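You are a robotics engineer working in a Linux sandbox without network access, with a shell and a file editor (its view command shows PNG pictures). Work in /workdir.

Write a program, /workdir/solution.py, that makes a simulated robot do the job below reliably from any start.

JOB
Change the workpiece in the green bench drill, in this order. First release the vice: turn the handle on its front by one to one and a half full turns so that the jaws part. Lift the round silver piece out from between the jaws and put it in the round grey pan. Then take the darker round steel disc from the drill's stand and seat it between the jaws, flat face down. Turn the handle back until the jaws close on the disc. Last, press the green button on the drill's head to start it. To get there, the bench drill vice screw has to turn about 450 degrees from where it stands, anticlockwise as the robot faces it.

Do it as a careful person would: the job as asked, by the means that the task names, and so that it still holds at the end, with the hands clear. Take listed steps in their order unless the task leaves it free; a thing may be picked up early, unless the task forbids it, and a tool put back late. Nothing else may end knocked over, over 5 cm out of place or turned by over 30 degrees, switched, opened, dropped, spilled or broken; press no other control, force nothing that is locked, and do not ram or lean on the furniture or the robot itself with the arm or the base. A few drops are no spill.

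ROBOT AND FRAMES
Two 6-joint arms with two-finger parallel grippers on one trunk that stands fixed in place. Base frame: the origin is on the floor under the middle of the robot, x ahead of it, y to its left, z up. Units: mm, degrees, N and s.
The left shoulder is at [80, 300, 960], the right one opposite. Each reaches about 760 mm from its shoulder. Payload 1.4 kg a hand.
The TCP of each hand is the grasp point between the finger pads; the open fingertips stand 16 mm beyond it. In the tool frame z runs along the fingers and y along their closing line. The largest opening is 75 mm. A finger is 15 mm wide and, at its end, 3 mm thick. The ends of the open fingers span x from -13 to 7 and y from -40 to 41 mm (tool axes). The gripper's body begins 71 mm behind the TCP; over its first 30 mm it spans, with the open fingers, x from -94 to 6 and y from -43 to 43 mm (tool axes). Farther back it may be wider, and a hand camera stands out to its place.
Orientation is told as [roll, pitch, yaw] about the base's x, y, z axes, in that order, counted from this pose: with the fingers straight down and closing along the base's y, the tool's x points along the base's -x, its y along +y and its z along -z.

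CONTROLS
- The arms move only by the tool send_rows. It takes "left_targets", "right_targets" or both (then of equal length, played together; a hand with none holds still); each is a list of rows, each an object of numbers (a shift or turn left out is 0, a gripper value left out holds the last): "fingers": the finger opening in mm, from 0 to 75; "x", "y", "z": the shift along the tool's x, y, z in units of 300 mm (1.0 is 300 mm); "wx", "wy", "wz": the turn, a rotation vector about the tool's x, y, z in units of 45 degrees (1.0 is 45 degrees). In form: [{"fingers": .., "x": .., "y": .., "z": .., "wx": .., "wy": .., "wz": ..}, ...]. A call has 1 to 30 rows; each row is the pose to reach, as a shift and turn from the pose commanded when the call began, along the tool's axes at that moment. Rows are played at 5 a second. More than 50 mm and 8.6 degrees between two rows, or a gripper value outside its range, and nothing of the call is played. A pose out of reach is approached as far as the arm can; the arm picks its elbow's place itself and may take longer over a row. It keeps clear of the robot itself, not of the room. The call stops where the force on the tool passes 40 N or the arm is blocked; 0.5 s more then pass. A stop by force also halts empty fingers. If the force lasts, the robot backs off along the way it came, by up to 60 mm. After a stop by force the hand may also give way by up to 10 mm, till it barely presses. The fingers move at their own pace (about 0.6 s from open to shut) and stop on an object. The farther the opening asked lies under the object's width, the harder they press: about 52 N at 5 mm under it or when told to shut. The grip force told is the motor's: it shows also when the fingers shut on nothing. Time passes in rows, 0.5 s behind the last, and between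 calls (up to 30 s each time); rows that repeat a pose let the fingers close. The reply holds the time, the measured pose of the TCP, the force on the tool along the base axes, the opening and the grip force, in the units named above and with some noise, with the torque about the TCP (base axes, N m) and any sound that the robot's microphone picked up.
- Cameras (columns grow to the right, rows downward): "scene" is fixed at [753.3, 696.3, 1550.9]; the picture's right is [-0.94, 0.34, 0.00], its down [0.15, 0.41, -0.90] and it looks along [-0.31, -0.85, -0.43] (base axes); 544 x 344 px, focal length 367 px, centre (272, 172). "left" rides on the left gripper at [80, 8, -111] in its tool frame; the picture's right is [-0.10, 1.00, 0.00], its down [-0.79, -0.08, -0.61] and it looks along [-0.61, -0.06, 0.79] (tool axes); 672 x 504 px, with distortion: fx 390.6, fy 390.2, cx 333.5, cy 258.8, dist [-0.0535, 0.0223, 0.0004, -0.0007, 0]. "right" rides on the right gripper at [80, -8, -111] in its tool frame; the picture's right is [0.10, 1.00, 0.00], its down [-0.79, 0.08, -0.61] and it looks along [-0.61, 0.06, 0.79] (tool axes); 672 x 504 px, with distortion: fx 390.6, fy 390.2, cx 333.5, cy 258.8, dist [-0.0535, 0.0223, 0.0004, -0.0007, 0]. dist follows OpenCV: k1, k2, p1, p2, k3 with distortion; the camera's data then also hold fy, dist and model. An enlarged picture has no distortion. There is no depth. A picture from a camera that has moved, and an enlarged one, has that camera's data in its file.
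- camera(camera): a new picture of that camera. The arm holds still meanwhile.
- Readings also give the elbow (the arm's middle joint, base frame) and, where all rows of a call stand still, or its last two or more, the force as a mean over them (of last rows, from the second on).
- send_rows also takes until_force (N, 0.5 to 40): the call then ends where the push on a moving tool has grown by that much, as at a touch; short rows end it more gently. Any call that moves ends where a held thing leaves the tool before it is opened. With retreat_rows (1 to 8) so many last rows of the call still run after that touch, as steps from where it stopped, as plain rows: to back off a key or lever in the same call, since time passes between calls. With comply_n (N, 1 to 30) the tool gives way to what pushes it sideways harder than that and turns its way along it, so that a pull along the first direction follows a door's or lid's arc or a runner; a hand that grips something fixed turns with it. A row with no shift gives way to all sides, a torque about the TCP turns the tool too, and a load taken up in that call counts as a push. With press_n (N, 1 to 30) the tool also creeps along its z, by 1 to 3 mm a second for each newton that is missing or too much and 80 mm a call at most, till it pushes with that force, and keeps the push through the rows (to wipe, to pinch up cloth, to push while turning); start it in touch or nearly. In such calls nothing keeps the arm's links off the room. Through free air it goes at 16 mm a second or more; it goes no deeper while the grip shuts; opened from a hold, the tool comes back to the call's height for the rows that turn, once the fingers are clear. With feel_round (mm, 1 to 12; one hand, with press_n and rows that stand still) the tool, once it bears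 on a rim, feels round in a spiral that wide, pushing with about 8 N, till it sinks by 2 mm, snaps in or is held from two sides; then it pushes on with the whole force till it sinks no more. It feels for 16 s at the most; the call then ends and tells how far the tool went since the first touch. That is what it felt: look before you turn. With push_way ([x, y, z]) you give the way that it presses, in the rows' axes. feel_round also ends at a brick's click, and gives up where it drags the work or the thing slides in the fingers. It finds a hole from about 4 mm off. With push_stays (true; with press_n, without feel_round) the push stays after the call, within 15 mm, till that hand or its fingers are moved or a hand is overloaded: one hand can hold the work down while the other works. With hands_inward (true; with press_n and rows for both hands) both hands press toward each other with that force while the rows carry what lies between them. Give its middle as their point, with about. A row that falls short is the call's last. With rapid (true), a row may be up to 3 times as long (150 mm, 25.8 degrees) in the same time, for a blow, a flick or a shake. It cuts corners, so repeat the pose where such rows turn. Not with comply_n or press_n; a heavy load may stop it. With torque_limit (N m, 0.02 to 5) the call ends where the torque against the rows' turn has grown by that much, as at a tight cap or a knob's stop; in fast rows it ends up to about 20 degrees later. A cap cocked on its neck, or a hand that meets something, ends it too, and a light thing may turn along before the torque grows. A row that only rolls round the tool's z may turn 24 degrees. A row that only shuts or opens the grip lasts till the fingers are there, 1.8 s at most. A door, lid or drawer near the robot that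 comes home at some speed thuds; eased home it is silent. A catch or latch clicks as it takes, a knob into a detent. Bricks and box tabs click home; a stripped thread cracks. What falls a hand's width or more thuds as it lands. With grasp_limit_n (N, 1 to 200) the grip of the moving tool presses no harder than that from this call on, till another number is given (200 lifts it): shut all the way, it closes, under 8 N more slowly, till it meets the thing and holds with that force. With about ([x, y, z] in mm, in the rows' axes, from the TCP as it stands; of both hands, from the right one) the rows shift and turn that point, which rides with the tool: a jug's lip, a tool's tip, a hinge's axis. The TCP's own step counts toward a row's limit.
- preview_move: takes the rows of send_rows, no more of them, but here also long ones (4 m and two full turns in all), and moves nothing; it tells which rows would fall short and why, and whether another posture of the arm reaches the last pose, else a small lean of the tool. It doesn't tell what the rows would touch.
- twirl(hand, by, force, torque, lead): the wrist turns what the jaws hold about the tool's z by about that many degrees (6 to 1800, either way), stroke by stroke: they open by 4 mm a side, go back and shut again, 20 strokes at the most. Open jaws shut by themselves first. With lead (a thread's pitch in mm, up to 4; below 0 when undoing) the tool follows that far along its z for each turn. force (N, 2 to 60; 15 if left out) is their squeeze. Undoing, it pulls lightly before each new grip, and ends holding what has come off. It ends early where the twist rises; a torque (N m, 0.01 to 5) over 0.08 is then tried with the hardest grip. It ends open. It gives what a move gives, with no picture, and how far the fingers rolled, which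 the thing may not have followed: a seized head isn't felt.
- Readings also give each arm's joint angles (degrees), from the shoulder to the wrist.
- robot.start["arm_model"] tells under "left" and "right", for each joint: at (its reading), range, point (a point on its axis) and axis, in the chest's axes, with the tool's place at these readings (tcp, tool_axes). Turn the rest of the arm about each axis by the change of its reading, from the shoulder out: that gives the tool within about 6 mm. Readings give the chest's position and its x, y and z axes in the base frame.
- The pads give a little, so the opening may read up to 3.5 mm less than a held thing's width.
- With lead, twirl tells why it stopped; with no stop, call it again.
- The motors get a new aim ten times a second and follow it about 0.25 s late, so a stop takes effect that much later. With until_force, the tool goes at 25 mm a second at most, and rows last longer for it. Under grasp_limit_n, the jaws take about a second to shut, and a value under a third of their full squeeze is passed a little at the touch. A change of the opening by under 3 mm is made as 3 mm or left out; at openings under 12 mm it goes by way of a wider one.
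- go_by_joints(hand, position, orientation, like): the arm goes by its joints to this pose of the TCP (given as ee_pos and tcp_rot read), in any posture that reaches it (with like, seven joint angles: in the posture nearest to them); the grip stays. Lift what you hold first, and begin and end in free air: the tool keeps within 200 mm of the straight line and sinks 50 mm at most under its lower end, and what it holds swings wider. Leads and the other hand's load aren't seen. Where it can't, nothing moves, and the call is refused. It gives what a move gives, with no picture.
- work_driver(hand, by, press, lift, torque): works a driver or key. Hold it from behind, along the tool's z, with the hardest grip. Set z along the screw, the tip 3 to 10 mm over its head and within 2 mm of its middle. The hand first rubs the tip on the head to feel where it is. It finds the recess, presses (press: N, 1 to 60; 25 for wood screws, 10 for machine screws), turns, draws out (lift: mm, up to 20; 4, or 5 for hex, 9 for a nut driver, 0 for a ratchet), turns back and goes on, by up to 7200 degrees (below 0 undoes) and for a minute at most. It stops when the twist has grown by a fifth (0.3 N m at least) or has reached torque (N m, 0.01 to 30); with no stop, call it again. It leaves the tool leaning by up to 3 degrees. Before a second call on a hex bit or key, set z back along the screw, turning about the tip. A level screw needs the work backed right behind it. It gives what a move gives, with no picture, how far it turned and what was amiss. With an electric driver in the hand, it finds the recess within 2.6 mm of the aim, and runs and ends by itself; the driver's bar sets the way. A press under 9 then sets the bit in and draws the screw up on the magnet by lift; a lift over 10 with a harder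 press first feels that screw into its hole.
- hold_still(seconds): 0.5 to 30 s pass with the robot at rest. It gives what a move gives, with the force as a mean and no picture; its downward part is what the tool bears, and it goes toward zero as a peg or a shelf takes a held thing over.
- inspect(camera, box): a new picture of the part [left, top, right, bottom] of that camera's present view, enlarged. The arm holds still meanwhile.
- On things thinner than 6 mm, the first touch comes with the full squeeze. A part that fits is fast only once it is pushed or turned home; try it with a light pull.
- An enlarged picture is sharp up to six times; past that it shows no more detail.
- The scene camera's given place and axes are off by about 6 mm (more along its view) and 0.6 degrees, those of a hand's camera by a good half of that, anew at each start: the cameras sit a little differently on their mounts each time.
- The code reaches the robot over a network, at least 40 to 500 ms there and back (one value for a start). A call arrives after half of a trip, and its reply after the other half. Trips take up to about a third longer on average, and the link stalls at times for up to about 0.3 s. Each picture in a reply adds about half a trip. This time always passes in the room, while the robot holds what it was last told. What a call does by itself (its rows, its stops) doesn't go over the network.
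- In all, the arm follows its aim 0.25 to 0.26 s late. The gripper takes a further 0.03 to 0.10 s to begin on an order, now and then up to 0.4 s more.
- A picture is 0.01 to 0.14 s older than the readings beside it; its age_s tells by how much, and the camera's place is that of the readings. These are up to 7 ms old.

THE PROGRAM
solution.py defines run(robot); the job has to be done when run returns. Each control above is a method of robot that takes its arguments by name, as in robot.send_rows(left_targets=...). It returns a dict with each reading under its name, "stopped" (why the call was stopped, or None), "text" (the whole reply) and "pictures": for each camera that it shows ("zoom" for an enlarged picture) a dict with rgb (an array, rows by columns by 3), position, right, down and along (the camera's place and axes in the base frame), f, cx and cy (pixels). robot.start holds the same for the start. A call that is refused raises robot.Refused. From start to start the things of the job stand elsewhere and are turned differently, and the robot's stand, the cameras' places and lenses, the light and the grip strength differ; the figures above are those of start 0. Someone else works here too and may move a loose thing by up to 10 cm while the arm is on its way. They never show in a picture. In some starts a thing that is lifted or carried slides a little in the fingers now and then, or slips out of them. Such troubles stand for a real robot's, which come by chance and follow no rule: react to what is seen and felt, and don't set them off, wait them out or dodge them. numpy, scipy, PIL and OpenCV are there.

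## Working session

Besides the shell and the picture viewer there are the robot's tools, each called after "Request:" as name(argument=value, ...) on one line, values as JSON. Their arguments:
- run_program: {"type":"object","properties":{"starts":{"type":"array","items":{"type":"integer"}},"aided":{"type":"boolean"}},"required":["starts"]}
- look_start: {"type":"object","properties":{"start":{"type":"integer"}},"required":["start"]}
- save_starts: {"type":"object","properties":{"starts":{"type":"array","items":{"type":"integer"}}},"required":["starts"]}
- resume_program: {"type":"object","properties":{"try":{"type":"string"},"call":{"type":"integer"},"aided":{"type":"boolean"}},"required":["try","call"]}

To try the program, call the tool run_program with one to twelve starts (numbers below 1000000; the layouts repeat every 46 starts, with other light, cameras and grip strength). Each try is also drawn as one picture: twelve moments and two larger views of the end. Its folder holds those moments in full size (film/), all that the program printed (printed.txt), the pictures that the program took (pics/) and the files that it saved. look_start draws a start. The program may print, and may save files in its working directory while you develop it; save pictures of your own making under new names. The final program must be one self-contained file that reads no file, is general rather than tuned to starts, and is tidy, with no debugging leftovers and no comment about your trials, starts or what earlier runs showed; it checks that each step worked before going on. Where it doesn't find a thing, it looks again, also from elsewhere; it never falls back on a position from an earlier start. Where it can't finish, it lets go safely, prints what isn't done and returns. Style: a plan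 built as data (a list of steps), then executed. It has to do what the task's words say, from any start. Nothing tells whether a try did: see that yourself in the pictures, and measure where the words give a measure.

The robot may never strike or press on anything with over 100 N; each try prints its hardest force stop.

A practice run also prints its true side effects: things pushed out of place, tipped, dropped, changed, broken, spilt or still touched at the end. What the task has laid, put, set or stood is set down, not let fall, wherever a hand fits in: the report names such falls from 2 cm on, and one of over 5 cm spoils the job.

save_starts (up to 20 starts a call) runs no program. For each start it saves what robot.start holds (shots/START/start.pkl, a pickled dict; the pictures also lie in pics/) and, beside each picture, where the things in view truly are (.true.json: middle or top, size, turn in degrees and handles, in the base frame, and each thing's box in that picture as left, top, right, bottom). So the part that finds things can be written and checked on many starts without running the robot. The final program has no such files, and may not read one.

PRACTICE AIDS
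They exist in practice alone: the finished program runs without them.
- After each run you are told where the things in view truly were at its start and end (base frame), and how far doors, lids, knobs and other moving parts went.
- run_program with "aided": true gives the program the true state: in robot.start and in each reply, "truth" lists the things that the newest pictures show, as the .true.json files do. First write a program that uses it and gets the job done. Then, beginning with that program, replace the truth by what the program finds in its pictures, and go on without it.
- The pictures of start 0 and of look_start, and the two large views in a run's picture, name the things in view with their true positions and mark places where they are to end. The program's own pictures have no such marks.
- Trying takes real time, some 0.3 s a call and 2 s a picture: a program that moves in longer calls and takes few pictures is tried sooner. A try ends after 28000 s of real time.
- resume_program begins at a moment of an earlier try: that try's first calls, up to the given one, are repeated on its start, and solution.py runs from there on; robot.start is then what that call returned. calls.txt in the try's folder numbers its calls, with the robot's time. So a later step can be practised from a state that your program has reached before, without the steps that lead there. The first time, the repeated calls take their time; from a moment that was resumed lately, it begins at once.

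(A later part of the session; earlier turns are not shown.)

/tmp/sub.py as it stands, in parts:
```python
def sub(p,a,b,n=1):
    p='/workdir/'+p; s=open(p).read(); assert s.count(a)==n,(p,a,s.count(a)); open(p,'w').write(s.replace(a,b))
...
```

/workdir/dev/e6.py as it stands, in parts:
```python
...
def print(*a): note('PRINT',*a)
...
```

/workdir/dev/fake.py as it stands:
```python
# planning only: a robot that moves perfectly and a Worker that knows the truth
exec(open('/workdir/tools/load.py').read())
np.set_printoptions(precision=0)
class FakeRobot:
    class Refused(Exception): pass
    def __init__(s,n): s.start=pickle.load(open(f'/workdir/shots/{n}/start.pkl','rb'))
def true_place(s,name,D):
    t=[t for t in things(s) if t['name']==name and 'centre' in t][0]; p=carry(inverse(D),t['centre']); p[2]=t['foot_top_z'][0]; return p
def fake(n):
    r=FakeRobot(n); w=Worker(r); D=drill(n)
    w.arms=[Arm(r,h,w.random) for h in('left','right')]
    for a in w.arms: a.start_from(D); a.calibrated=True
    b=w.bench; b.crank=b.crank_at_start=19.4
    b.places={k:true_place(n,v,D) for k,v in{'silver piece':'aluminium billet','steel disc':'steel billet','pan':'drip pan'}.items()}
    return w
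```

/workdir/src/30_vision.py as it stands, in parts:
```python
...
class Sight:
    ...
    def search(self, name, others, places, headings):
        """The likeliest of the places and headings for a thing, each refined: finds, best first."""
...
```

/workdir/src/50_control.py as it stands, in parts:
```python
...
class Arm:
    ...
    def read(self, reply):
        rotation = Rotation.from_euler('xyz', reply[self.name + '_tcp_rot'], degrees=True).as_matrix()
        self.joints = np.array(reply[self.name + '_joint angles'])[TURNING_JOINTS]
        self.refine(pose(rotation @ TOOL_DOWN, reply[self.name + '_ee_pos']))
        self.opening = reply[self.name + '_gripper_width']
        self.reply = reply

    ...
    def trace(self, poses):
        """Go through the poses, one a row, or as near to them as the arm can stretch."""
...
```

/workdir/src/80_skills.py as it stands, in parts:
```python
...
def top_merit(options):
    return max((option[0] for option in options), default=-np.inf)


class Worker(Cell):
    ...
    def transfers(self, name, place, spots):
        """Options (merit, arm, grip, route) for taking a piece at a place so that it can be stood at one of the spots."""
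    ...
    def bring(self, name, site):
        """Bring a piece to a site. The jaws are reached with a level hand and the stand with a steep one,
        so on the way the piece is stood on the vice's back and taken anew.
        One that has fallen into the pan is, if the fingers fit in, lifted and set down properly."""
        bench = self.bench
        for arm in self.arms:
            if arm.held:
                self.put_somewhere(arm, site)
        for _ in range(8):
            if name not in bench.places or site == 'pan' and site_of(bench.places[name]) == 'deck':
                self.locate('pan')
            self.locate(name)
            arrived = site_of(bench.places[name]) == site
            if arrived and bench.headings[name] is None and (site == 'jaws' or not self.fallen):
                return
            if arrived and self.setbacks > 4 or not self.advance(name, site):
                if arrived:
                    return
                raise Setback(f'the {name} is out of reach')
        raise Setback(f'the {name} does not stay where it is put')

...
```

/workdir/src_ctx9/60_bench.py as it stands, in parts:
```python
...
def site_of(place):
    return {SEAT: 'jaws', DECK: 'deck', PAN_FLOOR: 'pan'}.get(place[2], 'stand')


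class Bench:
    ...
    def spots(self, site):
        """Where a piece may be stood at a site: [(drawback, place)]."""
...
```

View /workdir/runs/030_start218/film.png

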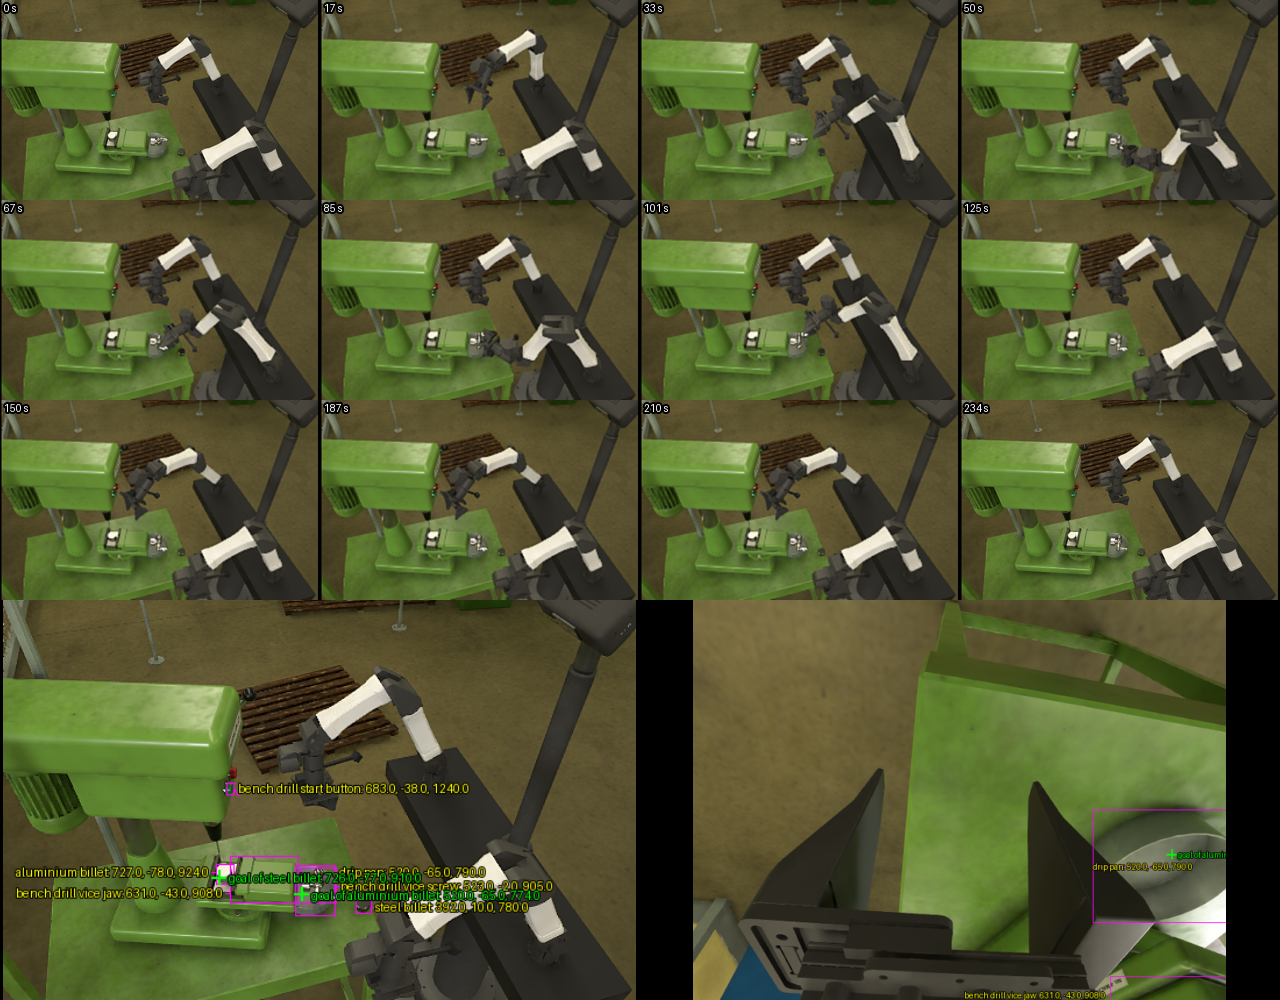

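```bash
cd /workdir && cat > dev/plan11.py <<'EOF'
# merit of putting the silver piece into the pan, over the pan's place
exec(open('/workdir/dev/fake.py').read())
for n in map(int,sys.argv[1:]):
    w=fake(n); b=w.bench; b.crank=19.4+450; name='silver piece'; deck=b.spots('deck')[0][1]; b.places[name]=deck; print(n,b.places)
    b.places['steel disc']=np.array([-350,200,770.])
    for y in (-90,-70,-60,-50,-40,-20,0,20,40,60):
        row=[]
        for x in (-240,-220,-200,-180):
            b.places['pan']=np.array([x,y,770.]); row.append(f"{top_merit(w.transfers(name,deck,b.spots('pan'))):5.0f}")
        print(y,*row,flush=True)
EOF
export OMP_NUM_THREADS=1; (timeout 560 python dev/plan11.py 34 > /tmp/m1.txt 2>&1 & timeout 560 python dev/plan11.py 19 39 > /tmp/m2.txt 2>&1; wait; cat /tmp/m1.txt /tmp/m2.txt); cat src/20_model.py
```

```text
34 {'silver piece': array([-121.,    0.,  928.]), 'steel disc': array([-347.,  -32.,  770.]), 'pan': array([-201.,  -59.,  770.])}
-90    45    45    45    45
-70    45    41    35    35
-60    43    34    32    30
-50    34    30    25    27
-40    30    25  -inf  -inf
-20    24  -inf  -inf  -inf
0  -inf  -inf  -inf  -inf
20  -inf  -inf  -inf  -inf
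40  -inf  -inf  -inf  -inf
60    29    24    20  -inf
19 {'silver piece': array([-121.,    0.,  928.]), 'steel disc': array([-340.,   -6.,  770.]), 'pan': array([-195.,  -63.,  770.])}
-90    32    31    28    32
-70    32    30    25    25
-60    32    27    25    25
-50    32    25    22    22
-40    32    25  -inf  -inf
-20    23  -inf  -inf  -inf
0  -inf  -inf  -inf  -inf
20  -inf  -inf  -inf  -inf
40  -inf  -inf  -inf  -inf
60  -inf  -inf  -inf  -inf
39 {'silver piece': array([-121.,    0.,  928.]), 'steel disc': array([-338.,   95.,  770.]), 'pan': array([-186.,  -73.,  770.])}
-90    51    46    44    42
-70    42    40    35    35
-60    41    34    32    30
-50    34    30    25    23
-40    30    23  -inf  -inf
-20    22  -inf  -inf  -inf
0  -inf  -inf  -inf  -inf
20  -inf  -inf  -inf  -inf
40  -inf  -inf  -inf  -inf
60  -inf  -inf  -inf  -inf


# ---------------------------------------------------------------- shapes
# The drill's frame has its origin on the floor under the spindle, x along the vice screw away
# from the operator, y to the operator's left and z up.

STAND_TOP = 770.0
PAN_FLOOR = 774.0
BASE_TOP = 829.0
SEAT = 910.0                            # floor of the gap between the jaws
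DECK = 928.0                            # flat back of the sliding jaw
JAW_TOP = 931.0
FIXED_FACE, SLIDING_FACE = 20.5, -22.5  # the jaws' faces; the sliding one at zero travel
SCREW_LEAD = 4.0
HUB = np.array([-232.0, 0.0, 905.8])
CRANK_RADIUS = 37.3
BUTTON = np.array([-63.0, 22.5, 1240.3])
LAMP = np.array([-52.0, 0.0, 1285.0])
PIECE_RADIUS = 20.0
PIECE_HEIGHT = {'silver piece': 29.0, 'steel disc': 20.0}
PIECE_WEIGHT = {'silver piece': 0.95, 'steel disc': 1.9}
STAND_POSE = pose(turn(20 * Z), (32, 3, 0))
STAND_HALF = np.array([400.0, 235.0])
SCENE_ERROR = [5, 5, 8, 0.5, 0.5, 0.5]  # how far the fixed camera may be from where it is said to be

STAND = Solid('stand', 'green', block((-400, 400), (-235, 235), (730, STAND_TOP))).moved(STAND_POSE)
DRILL = [
    Solid('bed', 'green', block((-180, 70), (-55.5, 55.5), (850, 881), 8)),
    Solid('slide', 'plain', block((-50.2, 19.2), (-42.2, 42.2), (875, SEAT))),
    Solid('fixed plate', 'plain', block((FIXED_FACE, 26.8), (-55.1, 55.1), (900.8, 929))),
    Solid('fixed jaw', 'green', np.r_[block((27.5, 57.5), (-55.2, 55.2), (870, 929.9), 4, 4),
                                      block((27.5, 69.8), (-55.2, 55.2), (870, 912.8), 4, 4)]),
    Solid('label', 'plain', block((-115, -45), (-55.8, -40), (857.5, 873.5))),
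    Solid('swivel', 'green', lathe((-40, 0, 0), Z, [(820, 78), (836, 78)], 32)),
    Solid('base', 'green', block((-110, 283), (-122, 122), (765, BASE_TOP), 21)),
    Solid('foot', 'green', lathe((180.3, 0, 0), Z, [(815, 67), (1018.5, 39.4)])),
    Solid('column', 'shiny', lathe((180.3, 0, 0), Z, [(1000, 33.3), (1200, 33.3)])),
    Solid('head', 'green', block((-50, 250.5), (-65, 65), (1170, 1350), 19.5)),
    Solid('cover', 'green', block((-80.5, 419), (-91, 91), (1309, 1416), 27.5)),
    Solid('name plate', 'plain', block((-80.8, 0), (-55, 55), (1350, 1380))),
    Solid('start button', 'green', lathe(BUTTON, X, [(0, 11.8), (20, 11.8)])),
    Solid('stop button', 'shiny', lathe(BUTTON * (1, -1, 1), X, [(0, 11.8), (20, 11.8)])),
    Solid('chuck', 'shiny', lathe((0, 0, 0), Z, [(1060.7, 13.3), (1125, 21.2), (1190, 21.2)])),
    Solid('bit', 'shiny', lathe((0, 0, 0), Z, [(1001, 1.9), (1070, 1.9)], 8)),
    Solid('collar', 'shiny', lathe(HUB, X, [(19.2, 21.5), (38.8, 21.5)])),
    Solid('neck', 'shiny', lathe(HUB, X, [(0, 10.8), (25, 10.8)])),
    Solid('hub', 'shiny', ball(HUB, 15.9)),
]
# Known only roughly: they hide things and are kept clear of, but are not matched to pictures.
SURROUNDINGS = [
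    STAND,
    Solid('feed lever', 'shiny', np.r_[ball((60, -85, 1230), 26), ball((-78, -98, 1345), 22)]),
    Solid('motor', 'green', lathe((330, 0, 0), Z, [(1140, 80), (1310, 80)])),
    Solid('post', 'green', lathe((325, 345, 0), Z, [(700, 35), (1600, 35)], 8)),
]
SLIDING_JAW = [
    Solid('deck', 'green', block((-170.9, -48.7), (-48.5, 48.5), (884, DECK), 7.6)),
    Solid('sliding jaw', 'green', block((-67.7, -30.5), (-55.2, 55.2), (910.9, 932), 6, 4)),
    Solid('sliding plate', 'plain', block((-30.7, SLIDING_FACE), (-54.3, 54.3), (911, 929.1))),
]
CRANK = [
    Solid('weight', 'shiny', ball(HUB - 25 * Z, 13.8)),
    Solid('bar', 'shiny', lathe(HUB, Z, [(0, 6.7), (35, 6.7)], 12)),
    Solid('knob', 'shiny', ball(HUB + CRANK_RADIUS * Z, 10.9)),
    Solid('peg', 'shiny', lathe(HUB + CRANK_RADIUS * Z, X, [(-44.8, 5.5), (-41, 7.2), (-28, 9), (-7, 4.8)], 12)),
]
PIECES = {name: Solid(name, 'shiny', lathe((0, 0, 0), Z, [(0, 18.5), (1.5, 20), (height - 1.5, 20), (height, 18.5)], 32))
          for name, height in PIECE_HEIGHT.items()}
MATCHED = {solid.name for solid in DRILL + SLIDING_JAW}
PAN_RINGS = lathe((0, 0, 0), Z, [(0, 64.5), (40, 70.2), (0, 60.5), (40, 66.2)], 16).reshape(4, 16, 3)
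PAN = [Solid('pan', 'plain', PAN_RINGS[:, [side - 1, side]].reshape(-1, 3)) for side in range(16)] + [
    Solid('pan', 'plain', lathe((0, 0, 0), Z, [(0, 64), (PAN_FLOOR - STAND_TOP, 64)], 16))]
# The sides of the loose things take on the colours around them, so each is looked for by its top.
TOPS = {name: Solid(name, 'shiny', lathe((0, 0, 0), Z, [(height - 1.6, 19.6), (height, 18.2)], 32))
        for name, height in PIECE_HEIGHT.items()}
TOPS['pan'] = Solid('pan', 'shiny', lathe((0, 0, 0), Z, [(39, 70.1), (39.8, 69.6)], 48))
# A piece that has come to lie on its side is looked for as a whole.
BODIES = {name: Solid(name, 'plain', lathe((0, 0, 0), Z, [(0.5, 19.7), (height - 0.5, 19.7)], 32))
          for name, height in PIECE_HEIGHT.items()}
TRUNK = [
    Solid('trunk', 'plain', block((-70, 130), (-390, 390), (850, 925))),
    Solid('trunk', 'plain', lathe((0, 0, 0), Z, [(0, 70), (850, 70)], 12)),
    Solid('trunk', 'plain', lathe((-10, 0, 0), Z, [(900, 35), (1700, 35)], 12)),
]

# Sections through a finger in the tool's frame: z, x of its back, its thickness, its back's set-off.
FINGER_SECTIONS = [(14.5, -5.5, 2.5, 0), (-10, -28, 6.4, 0.8), (-31, -47, 14.6, 2.4), (-55, -62, 24.8, 2), (-61, -62, 24.8, 2)]
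FINGER_EDGE = 6.5                       # x of the finger's straight edge
FINGER_END = 16.0
FINGERS = [(side, Solid('finger', 'shiny', [(x, side * y, z) for z, back, thick, set_off in FINGER_SECTIONS[first:first + count]
                                            for x, y in ((FINGER_EDGE, 0), (FINGER_EDGE, thick), (back, thick), (back, set_off))]))
           for side in (1, -1) for first, count in ((0, 2), (1, 2), (2, 3))]
PALM = [
    Solid('palm', 'plain', block((-94, 7), (-64, 64), (-83, -60))),
    Solid('palm', 'plain', lathe((-44, 0, 0), Z, [(-200, 31), (-83, 31)], 12)),
]


def crank_pose(angle):
    """The crank turned anticlockwise, as the operator faces it, from where its peg is on top."""
    return swing(-angle * X, HUB)


def stance(name, heading):
    """A thing's pose at its place. With a heading it lies on its side, its top facing that way and its x axis down."""
    if heading is None:
        return np.eye(4)
    return pose(turn(heading * Z) @ turn(90 * Y), PIECE_RADIUS * Z) @ shift(-PIECE_HEIGHT[name] / 2 * Z)


def figure(name, heading):
    """What a thing is known by in pictures."""
    return TOPS[name] if heading is None else BODIES[name].moved(stance(name, heading))


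def hand_solids(opening):
    return [finger.moved(shift(side * opening / 2 * Y)) for side, finger in FINGERS] + PALM
```

```bash
cd /workdir && cat > /tmp/s.py <<'EOF'
import glob,re,numpy as np
n=0
for f in sorted(glob.glob('runs/0*/trace.txt')):
    t=open(f).read(); out=[]
    for name in('pan','steel disc'):
        P=[np.array(eval(m)) for m in re.findall(r'search '+name+r' .*true \(array\((\[[^\]]*\])',t)]
        P=[p for p in P if p[2]<775]
        if len(P)>1:
            d=max(np.linalg.norm(p-P[0]) for p in P)
            if d>6: out.append((name,P[0][:2],P[-1][:2],round(d),'pushed' in t))
    n+=1
    if out: print(f,out)
print(n)
# scene estimates of the pan against the truth
E=[]
for f in sorted(glob.glob('runs/0[23]*/trace.txt')):
    m=re.search(r'\[1\] search pan \[\(([\d.]+), (\[[^\]]*\]).*true \(array\((\[[^\]]*\])',open(f).read())
    if m: E.append((round(np.linalg.norm(np.array(eval(m[2]))-eval(m[3]))),float(m[1]),f[5:-10]))
print(sorted(E)[-25:],len(E))
EOF
python /tmp/s.py | cut -c1-1500
```

```text
runs/016_start0/trace.txt [('steel disc', array([-323.1,  -27.9]), array([-227.5,  -30.4]), 96, False)]
runs/016_start33/trace.txt [('steel disc', array([-206.9,   18.4]), array([-187.1,   79.8]), 65, False)]
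runs/016_start8/trace.txt [('steel disc', array([-213.9,   45.9]), array([-180.9,  100.1]), 63, False)]
runs/017_start8/trace.txt [('steel disc', array([-213.9,   45.9]), array([-178.8,  102.4]), 67, False)]
runs/018_start21/trace.txt [('steel disc', array([-345.4,   56.6]), array([-350.5,   70.7]), 15, False)]
runs/018_start5/trace.txt [('steel disc', array([-236.8,   18.4]), array([-316. ,  -24.2]), 90, False)]
runs/018_start7/trace.txt [('steel disc', array([-205.4,  142.7]), array([-278.9,   31.8]), 133, False)]
runs/019_start10/trace.txt [('pan', array([-260.7,  -75.7]), array([-245. ,  -75.3]), 16, True)]
runs/019_start12/trace.txt [('pan', array([-270.1, -107.7]), array([-271.2, -117.2]), 10, False)]
runs/019_start17/trace.txt [('pan', array([-266. , -114.6]), array([-267.5, -119.4]), 6, True)]
runs/019_start2/trace.txt [('steel disc', array([-316.8,   51. ]), array([-79.9, 204.3]), 282, False)]
runs/019_start3/trace.txt [('pan', array([-224.7,  -87.9]), array([-232.6,  -86.5]), 8, True)]
runs/019_start31/trace.txt [('pan', array([-247.5, -121.7]), array([-264.4, -104.4]), 24, False)]
runs/019_start39/trace.txt [('pan', array([-185.6,  -73.2]), array([-191.3,  -61.7]), 13, False)]
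runs/019_start6/trace.txt [('pan', array([-207.1,  -71.9]), array([-277.8,  -56.1]), 72, False), ('steel disc', array([-340. ,   91.5]), array([-312.1,  725.3]), 998, False)]
runs/019_start9/trace.txt [('pan', array([-266.1, -106.3]), array([-261.9, -111.5]), 7, False)]
runs/021_start111/trace.txt [('steel disc', array([-339.5,   -6.2]), array([-228.2, -271.1]), 287, False)]
runs/021_start46/trace.txt [('steel disc', array([-323.1,  -27.9]), array([ -99.9, -231.9]), 302, False)]
runs/021_start47/trace.txt [('steel disc', array([-355.8,   89.5]), array([-256.9,   22.4]), 120, False)]
runs/021_start48/trace.txt [('steel disc', array([-316.8,   51. ]), array([ -45.2, -221.5]), 385, False)]
runs/021_start51/trace.txt [('steel disc', array([-236.8,   18.4]), array([-310.3,  -45.6]), 97, True)]
runs/021_start53/trace.txt [('steel disc', array([-205.4,  142.7]), array([-116.1, -184.5]), 339, True)]
runs/021_start54/trace.txt [('steel disc', array([-213.9,   45.9]), array([-341.8,   43.8]), 128, True)]
runs/021_start59/trace.txt [('steel disc', array([-292. ,   94.1]), array([-343.5,   45.6]), 71, False)]
runs/021_start67/trace.txt [('steel disc', array([-345.4,   56.6]), array([-134.9, -235. ]), 360, False)]
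runs/021_start74/trace.txt [('steel disc', array([-219.1,   66.4]), array([-338.1,   45.4]), 121, True)]
runs/021_start76/trace.txt [('steel disc', array([-174.2,   77.4]), array([-342.6,   45.9]), 171, False)]
runs/021_start79/trace.txt [('steel disc', array([-206.9,   18.4]), array([-225.2, -276.5]), 295, True)]
runs/022_start103/trace.txt [('steel disc', array([-215.6,   28. ]), array([-198.6,   92.9]), 67, True)]
runs/022_start115/trace.txt [('steel disc', array([-247.7,   56.2]), array([-201.1,  101.7]), 65, True)]
runs/022_start121/trace.txt [('steel disc', array([-304.7,  -21. ]), array([-305.7,   33.6]), 55, False)]
runs/022_start124/trace.txt [('steel disc', array([-362.6,   63.1]), array([-303.2,   16.6]), 75, False)]
runs/022_start128/trace.txt [('steel disc', array([-311.9,   81.5]), array([-247.8,  110.2]), 70, False)]
runs/023_start100/trace.txt [('steel disc', array([-213.9,   45.9]), array([-165.9,   89.7]), 65, True)]
runs/023_start120/trace.txt [('steel disc', array([-219.1,   66.4]), array([-307.6,   63.9]), 89, True)]
runs/023_start129/trace.txt [('pan', array([-217.5, -119.3]), array([-212.6, -123.9]), 7, False)]
runs/023_start97/trace.txt [('steel disc', array([-236.8,   18.4]), array([-275.6,  -21.2]), 64, True)]
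runs/024_start19/trace.txt [('steel disc', array([-339.5,   -6.2]), array([-309.1,   15.5]), 37, False)]
runs/024_start74/trace.txt [('steel disc', array([-219.1,   66.4]), array([-201.5,   94. ]), 33, True)]
runs/024_start97/trace.txt [('pan', array([-180.8, -109.1]), array([-175.2, -139. ]), 30, False)]
runs/024_start99/trace.txt [('steel disc', array([-205.4,  142.7]), array([-337.2,   45.7]), 164, False)]
runs/025_start138/trace.txt [('steel disc', array([-323.1,  -27.9]), array([ -99.7, -226.5]), 327, False)]
runs/025_start140/trace.txt [('steel disc', array([-316.8,   51. ]), array([ -57.1, -212. ]), 370, False)]
runs/025_start145/trace.txt [('steel disc', array([-205.4,  142.7]), array([-139.2, -240.8]), 389, False)]
runs/025_start159/trace.txt [('steel disc', array([-345.4,   56.6]), array([-140.6, -237.1]), 358, False)]
runs/027_start169/trace.txt [('pan', array([-247.5, -121.7]), array([-255.4, -135.2]), 16, False)]
runs/027_start97/trace.txt [('steel disc', array([-236.8,   18.4]), array([-292.5,  -15.7]), 65, True)]
runs/028_start217/trace.txt [('steel disc', array([-206.9,   18.4]), array([-189. ,   82.8]), 67, True)]
runs/028_start225/trace.txt [('steel disc', array([-318.8,   80.1]), array([-299.8,   10.4]), 86, True)]
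runs/030_start185/trace.txt [('steel disc', array([-355.8,   89.5]), array([-296.4,   27.6]), 86, False)]
runs/030_start193/trace.txt [('steel disc', array([-203.5,   75.3]), array([-208.5,   78.7]), 6, False)]
141
[(4, 0.34, '024_start99'), (4, 0.35, '030_start187'), (4, 0.38, '021_start67'), (4, 0.4, '027_start163'), (4, 0.43, '030_start224'), (4, 0.45, '028_start221'), (4, 0.47, '020_start58'), (4, 0.47, '024_start58'), (4, 0.5, '023_start132'), (4, 0.52, '028_start213'), (4, 0.63, '021_start48'), (4, 0.63, '024_start48'), (4, 0.67, '030_start198'), (5, 0.4, '022_start117'), (5, 0.54, '025_start140'), (5, 0.59, '027_start168'), (7, 0.6, '028_start217'), (7, 0.61, '021_start76'), (7, 0.63, '020_start77'), (8, 0.59, '025_start155'), (8, 0.59, '027_start155'), (10, 0.56, '027_start169'), (21, 0.32, '024_start19'), (21, 0.44, '030_start218'), (22, 0.27, '030_start185')] 101
```

```bash
cd /workdir && cat > /tmp/e.py <<'EOF'
exec(open('tools/sub.py').read())
sub('src/80_skills.py','''site == 'pan' and site_of(bench.places[name]) == 'deck':''','''site == 'pan' and site_of(bench.places[name]) != 'pan':''')
EOF
python /tmp/e.py; cat src/10_geometry.py src/40_arm.py
```

```text
import collections
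import copy
import itertools

import cv2
import numpy as np
from scipy.spatial import ConvexHull
from scipy.spatial.transform import Rotation

X, Y, Z = np.eye(3)


# ---------------------------------------------------------------- geometry

def unit(v):
    v = np.asarray(v, float)
    return v / np.linalg.norm(v, axis=-1, keepdims=True)


def turn(vector):
    """Rotation matrix of a rotation vector in degrees."""
    return cv2.Rodrigues(np.radians(np.asarray(vector, float)))[0]


def turn_vector(rotation):
    return Rotation.from_matrix(rotation).as_rotvec(degrees=True)


def cross(a, b):
    """The cross product along the last axis; quicker than numpy's for a few vectors."""
    return a[..., [1, 2, 0]] * b[..., [2, 0, 1]] - a[..., [2, 0, 1]] * b[..., [1, 2, 0]]


def angle_about(axis, a, b):
    """Degrees by which a has to turn about the axis to point like b."""
    return np.degrees(np.arctan2(axis @ cross(a, b), a @ b - (a @ axis) * (b @ axis)))


def pose(rotation=np.eye(3), position=(0, 0, 0)):
    matrix = np.eye(4)
    matrix[:3, :3], matrix[:3, 3] = rotation, position
    return matrix


def shift(vector):
    return pose(position=vector)


def swing(vector, point):
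    """Rotation about a point."""
    rotation = turn(vector)
    return pose(rotation, point - rotation @ point)


def nudge(step, point=np.zeros(3)):
    """Small motion: three shifts and three turns about a point."""
    return shift(step[:3]) @ swing(step[3:6], point)


def inverse(matrix):
    return pose(matrix[:3, :3].T, -matrix[:3, :3].T @ matrix[:3, 3])


def carry(matrix, points):
    return np.asarray(points, float) @ matrix[:3, :3].T + matrix[:3, 3]


def wrap(degrees):
    return (degrees + 180) % 360 - 180


def lathe(origin, axis, profile, sides=24):
    """Points of a body of revolution; the profile lists (place along the axis, radius)."""
    across = unit(np.cross(axis, Y if abs(axis[1]) < 0.9 else X))
    angles = np.arange(sides)[:, None] * 2 * np.pi / sides
    ring = np.cos(angles) * across + np.sin(angles) * np.cross(axis, across)
    return np.concatenate([np.asarray(origin) + axis * at + ring * radius for at, radius in profile])


def ball(centre, radius, sides=16):
    angles = np.linspace(0, np.pi, sides // 2 + 1)
    return lathe(centre, Z, zip(radius * np.cos(angles), radius * np.sin(angles)), sides)


def block(xs, ys, zs, radius=0.0, sides=12):
    """Points of a box whose edges are rounded, or with four sides chamfered."""
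    rounding = ball((0, 0, 0), 1.0, sides) if radius else np.zeros((1, 3))
    points = []
    for signs in itertools.product((-1, 1), repeat=3):
        corner = [span[sign > 0] - sign * radius for span, sign in zip((xs, ys, zs), signs)]
        points.append(corner + radius * rounding[(rounding * signs > -1e-9).all(1)])
    return np.concatenate(points)


class Solid:
    """A convex body with a finish: 'green', 'plain' (any other colour) or 'shiny'."""

    def __init__(self, name, finish, points):
        self.name, self.finish, self.points = name, finish, np.asarray(points, float)
        hull = ConvexHull(self.points)
        _, first, facet = np.unique(hull.equations.round(4) + 0.0, axis=0, return_index=True, return_inverse=True)
        self.planes = hull.equations[first]
        facet = facet.ravel()
        triangle, corner = np.nonzero(facet[:, None] < facet[hull.neighbors])
        self.edges = np.c_[hull.simplices[triangle, (corner + 1) % 3], hull.simplices[triangle, (corner + 2) % 3]]
        self.sides = np.c_[facet[triangle], facet[hull.neighbors[triangle, corner]]]
        self.sharp = (self.planes[self.sides[:, 0], :3] * self.planes[self.sides[:, 1], :3]).sum(1) < 0.8
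        self.centre = (self.points.min(0) + self.points.max(0)) / 2
        self.radius = np.linalg.norm(self.points - self.centre, axis=1).max()

    def moved(self, matrix):
        other = copy.copy(self)
        other.points, other.centre = carry(matrix, self.points), carry(matrix, self.centre)
        other.planes = self.planes @ inverse(matrix)
        return other


def moved(solids, matrix):
    return [solid.moved(matrix) for solid in solids]


def cast(solids, eye, rays):
    """For unit rays from the eye: which solid each meets first (-1 for none), and how far away."""
    index, depth = np.full(len(rays), -1), np.full(len(rays), np.inf)
    for number, solid in enumerate(solids):
        offset = solid.centre - eye
        near = np.flatnonzero(offset @ offset - np.maximum(rays @ offset, 0) ** 2 < solid.radius ** 2)
        if not len(near):
            continue
        slope = rays[near] @ solid.planes[:, :3].T
        slope[slope == 0] = 1e-12
        reach = -(solid.planes @ np.r_[eye, 1]) / slope
        enter = np.where(slope < 0, reach, -np.inf).max(1)
        leave = np.where(slope > 0, reach, np.inf).min(1)
        hit = (enter < leave) & (enter > 0) & (enter < depth[near])
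        index[near[hit]], depth[near[hit]] = number, enter[hit]
    return index, depth


# ---------------------------------------------------------------- arms

TOOL_DOWN = np.diag([-1.0, 1.0, -1.0])
TURNING_JOINTS = [0, 1, 3, 4, 5, 6]
DIRECTIONS = unit(np.r_[[Z, -Z], lathe((0, 0, 0), Z, [(0, 1)], 24), lathe((0, 0, 0), Z, [(1, 1), (-1, 1)], 8),
                        lathe((0, 0, 0), Z, [(2.4, 1), (-2.4, 1), (1, 2.4), (-1, 2.4)], 4)]).astype(np.float32)


def tool_axes(azimuth, tilt, roll=0.0):
    """Fingers tilted from straight down toward an azimuth, then rolled about themselves."""
    return turn(azimuth * Z) @ turn(-tilt * Y) @ TOOL_DOWN @ turn(roll * Z)


def between(start, end, millimetres, degrees):
    """Poses along the straight way from start (left out) to end, in steps no longer than given."""
    vector, way = turn_vector(end[:3, :3] @ start[:3, :3].T), end[:3, 3] - start[:3, 3]
    count = int(max(np.linalg.norm(way) / millimetres, np.linalg.norm(vector) / degrees)) + 1
    return [pose(turn(vector * k / count) @ start[:3, :3], start[:3, 3] + way * k / count) for k in range(1, count + 1)]


def beads(start, end, radius, count):
    start, end = np.append(start, radius), np.append(end, radius)
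    return start + np.arange(count)[:, None] / max(count - 1, 1) * (end - start)


class Obstacles:
    """Quick, slightly pessimistic distances from spheres to convex solids."""

    def __init__(self, solids):
        self.extents = np.array([(solid.points @ DIRECTIONS.T).max(0) for solid in solids], np.float32)
        self.low = np.array([solid.points.min(0) for solid in solids], np.float32).T[..., None]
        self.high = np.array([solid.points.max(0) for solid in solids], np.float32).T[..., None]

    def clearance(self, spheres, horizon=30.0):
        """The least distance of any of the spheres (rows of x, y, z, radius), if it is under the horizon."""
        columns = np.ascontiguousarray(spheres.T, np.float32)
        centres, radii = columns[:3, None], columns[3]
        solid, sphere = np.nonzero(np.maximum(self.low - centres, centres - self.high).max(0) - radii < horizon)
        if not len(solid):
            return horizon
        gaps = (columns[:3, sphere].T @ DIRECTIONS.T - self.extents[solid]).max(1) - radii[sphere]
        return min(horizon, float(gaps.min()))


class Kinematics:
    """One arm's chain of six joints, in the base frame."""

    def __init__(self, start, name):
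        model = start['arm_model'][name]
        chest = pose(np.array(start['chest axes']).T, start['chest position'])
        self.home = np.array(model['at'])[TURNING_JOINTS]
        self.low, self.high = np.array(model['range'])[TURNING_JOINTS].T
        self.points = carry(chest, np.array(model['point'])[TURNING_JOINTS])
        self.axes = unit(np.array(model['axis'])[TURNING_JOINTS] @ chest[:3, :3].T)
        self.tool = chest @ pose(Rotation.from_matrix(np.array(model['tool_axes']).T).as_matrix(), model['tcp'])
        twists = np.zeros((6, 4, 4))
        twists[:, :3, :3] = np.cross(np.eye(3), self.axes[:, None])
        twists[:, :3, 3] = np.cross(self.points, self.axes)
        self.twists, self.squares = twists, twists @ twists
        self.wrist = self.points[5] + self.axes[5] * (self.axes[5] @ (self.points[4] - self.points[5]))
        self.limbs = np.diff(self.points[1:4], axis=0)
        self.straight = self.home[2] - angle_about(self.axes[2], *self.limbs)
        self.low[2] = max(self.low[2], self.straight)

    def chain(self, joints):
        """The tool's pose, and a point and the direction of each joint's axis."""
        angles = np.radians(joints - self.home)[:, None, None]
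        links = np.eye(4) + np.sin(angles) * self.twists + (1 - np.cos(angles)) * self.squares
        for k in range(1, 6):
            links[k] = links[k - 1] @ links[k]
        points = (links[:, :3, :3] @ self.points[..., None])[..., 0] + links[:, :3, 3]
        return links[5] @ self.tool, points, (links[:, :3, :3] @ self.axes[..., None])[..., 0]

    def posture(self, target):
        """The joint angles that put the tool at the target, whatever their ranges; None if it is too far away."""
        motion, (waist, pitch, _, _, side, roll) = target @ inverse(self.tool), self.axes
        first = angle_about(waist, self.wrist - self.points[0], carry(motion, self.wrist) - self.points[0])
        motion = swing(-first * waist, self.points[0]) @ motion
        pointing = motion[:3, :3] @ roll
        total = angle_about(pitch, roll, pointing)
        reach = carry(motion, self.wrist) - turn(total * pitch) @ (self.wrist - self.points[3]) - self.points[1]
        upper, lower = np.linalg.norm(self.limbs, axis=1)
        bend = (reach @ reach - upper ** 2 - lower ** 2) / (2 * upper * lower)
        if abs(bend) > 1:
            return None
        third = self.straight + np.degrees(np.arccos(bend)) - self.home[2]
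        second = angle_about(pitch, self.limbs[0] + turn(third * pitch) @ self.limbs[1], reach)
        fifth = angle_about(side, roll, turn(-total * pitch) @ pointing)
        sixth = angle_about(roll, side, turn(-fifth * side) @ turn(-total * pitch) @ motion[:3, :3] @ side)
        return wrap(self.home + (first, second, third, total - second - third, fifth, sixth))

    def solve(self, target, near, forward=None, spare=3.0, slack=0.5):
        """Joint angles in their ranges, near the given ones, that put the tool within the slack of the target, or None."""
        joints = np.array(near, float)
        for _ in range(40):
            tool, points, axes = (forward or self.chain)(joints)
            miss = np.append(target[:3, 3] - tool[:3, 3], 200 * cv2.Rodrigues(target[:3, :3] @ tool[:3, :3].T)[0])
            if miss @ miss < 0.01:
                return joints
            jacobian = np.hstack([cross(axes, tool[:3, 3] - points), 200 * axes])
            step = np.degrees(np.linalg.solve(jacobian @ jacobian.T + 60 * np.eye(6), jacobian @ miss))
            step *= min(1, 25 / np.abs(step).max())
            before, joints = joints, np.clip(joints + step, self.low + spare, self.high - spare)
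            if np.abs(joints - before).max() < 0.003:
                break
        return joints if miss @ miss < slack ** 2 else None


def hand_spheres(opening, camera):
    """Spheres that cover the gripper, in the tool's frame."""
    finger = np.concatenate([
        beads((4.5, 1.5, 14), (4.5, 2, -58), 2, 13), beads((-4, 1.5, 14), (-45, 3, -31), 2, 11),
        beads((2.5, 3.5, -10), (2.5, 21, -54), 4, 6), beads((-24, 3.5, -10), (-56, 20, -45), 4, 6),
        beads((-56, 6, -45), (-88, 6, -56), 7, 4), beads((-88, 20, -56), (-2, 20, -62), 8, 6)])
    finger[:, 1] += opening / 2
    palm = [beads((x, -36, -71), (x, 36, -71), 12, 5) for x in (-5, -31, -57, -83)]
    return np.concatenate([finger, finger * (1, -1, 1, 1), *palm, beads((-44, 0, -100), (-44, 0, -175), 31, 4),
                           beads((-82, 0, -98), (-82, 0, -98), 20, 1), beads((0, 0, camera[2]), camera, 7, 8),
                           beads(camera, camera, 17, 1)])


def link_spheres(chain):
    """Spheres that cover the upper arm, the forearm and the wrist, in the frame of the chain."""
    tool, points, _ = chain
    wrist = carry(tool, (-44, 0, -170))
    outward = unit(points[4] - carry(tool, (-44, 0, -167)))
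    return np.concatenate([beads((points[1] + 2 * points[2]) / 3, points[2], 42, 3), beads(points[2], points[3], 42, 7)[1:],
                           beads(wrist + 45 * outward, wrist + 66 * outward, 39, 2)])


def arm_solids(chain, opening, camera):
    """The whole arm as solids, in the frame of the chain."""
    tool, points, _ = chain
    spheres = link_spheres(chain)
    limbs = [(points[1], points[2], 40), (points[2], points[3], 40), (spheres[-2, :3], spheres[-1, :3], 37),
             (carry(tool, (-20, 0, camera[2])), carry(tool, camera), 12)]
    return moved(hand_solids(opening), tool) + [
        Solid('arm', 'plain', np.r_[ball(start, radius, 8), ball(end, radius, 8)]) for start, end, radius in limbs]


def find_way(start, goal, free, low, high, random):
    """A list of joint postures from start to goal whose straight connections are free, or None."""
    def passable(a, b):
        count = int(np.abs(b - a).max() / 1.5) + 2
        order = sorted(range(1, count), key=lambda k: -(k & -k))
        return all(free(a + (b - a) * k / count) for k in order)

    def grow(tree, toward, stride):
        nearest = int(np.argmin(np.abs(np.array([node for node, _ in tree]) - toward).sum(1)))
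        way = toward - tree[nearest][0]
        node = tree[nearest][0] + way * min(1, stride / max(np.abs(way).max(), 1e-9))
        if free(node) and passable(tree[nearest][0], node):
            tree.append((node, nearest))
            return True
        return False

    def trace(tree):
        nodes, at = [], len(tree) - 1
        while at is not None:
            nodes.append(tree[at][0])
            at = tree[at][1]
        return nodes

    if passable(start, goal):
        return [start, goal]
    trees = [[(start, None)], [(goal, None)]]
    for attempt in range(900):
        this, other = trees[attempt % 2], trees[1 - attempt % 2]
        around = start + (goal - start) * random.random() + random.normal(0, 18 + attempt / 20, 6)
        if grow(this, np.clip(around, low, high), 14) and grow(other, this[-1][0], 360):
            way = trace(trees[0])[::-1] + trace(trees[1])[1:]
            for _ in range(40):
                first, last = sorted(random.integers(0, len(way), 2))
                if last - first > 1 and passable(way[first], way[last]):
                    way = way[:first + 1] + way[last:]
            return way
    return None
```

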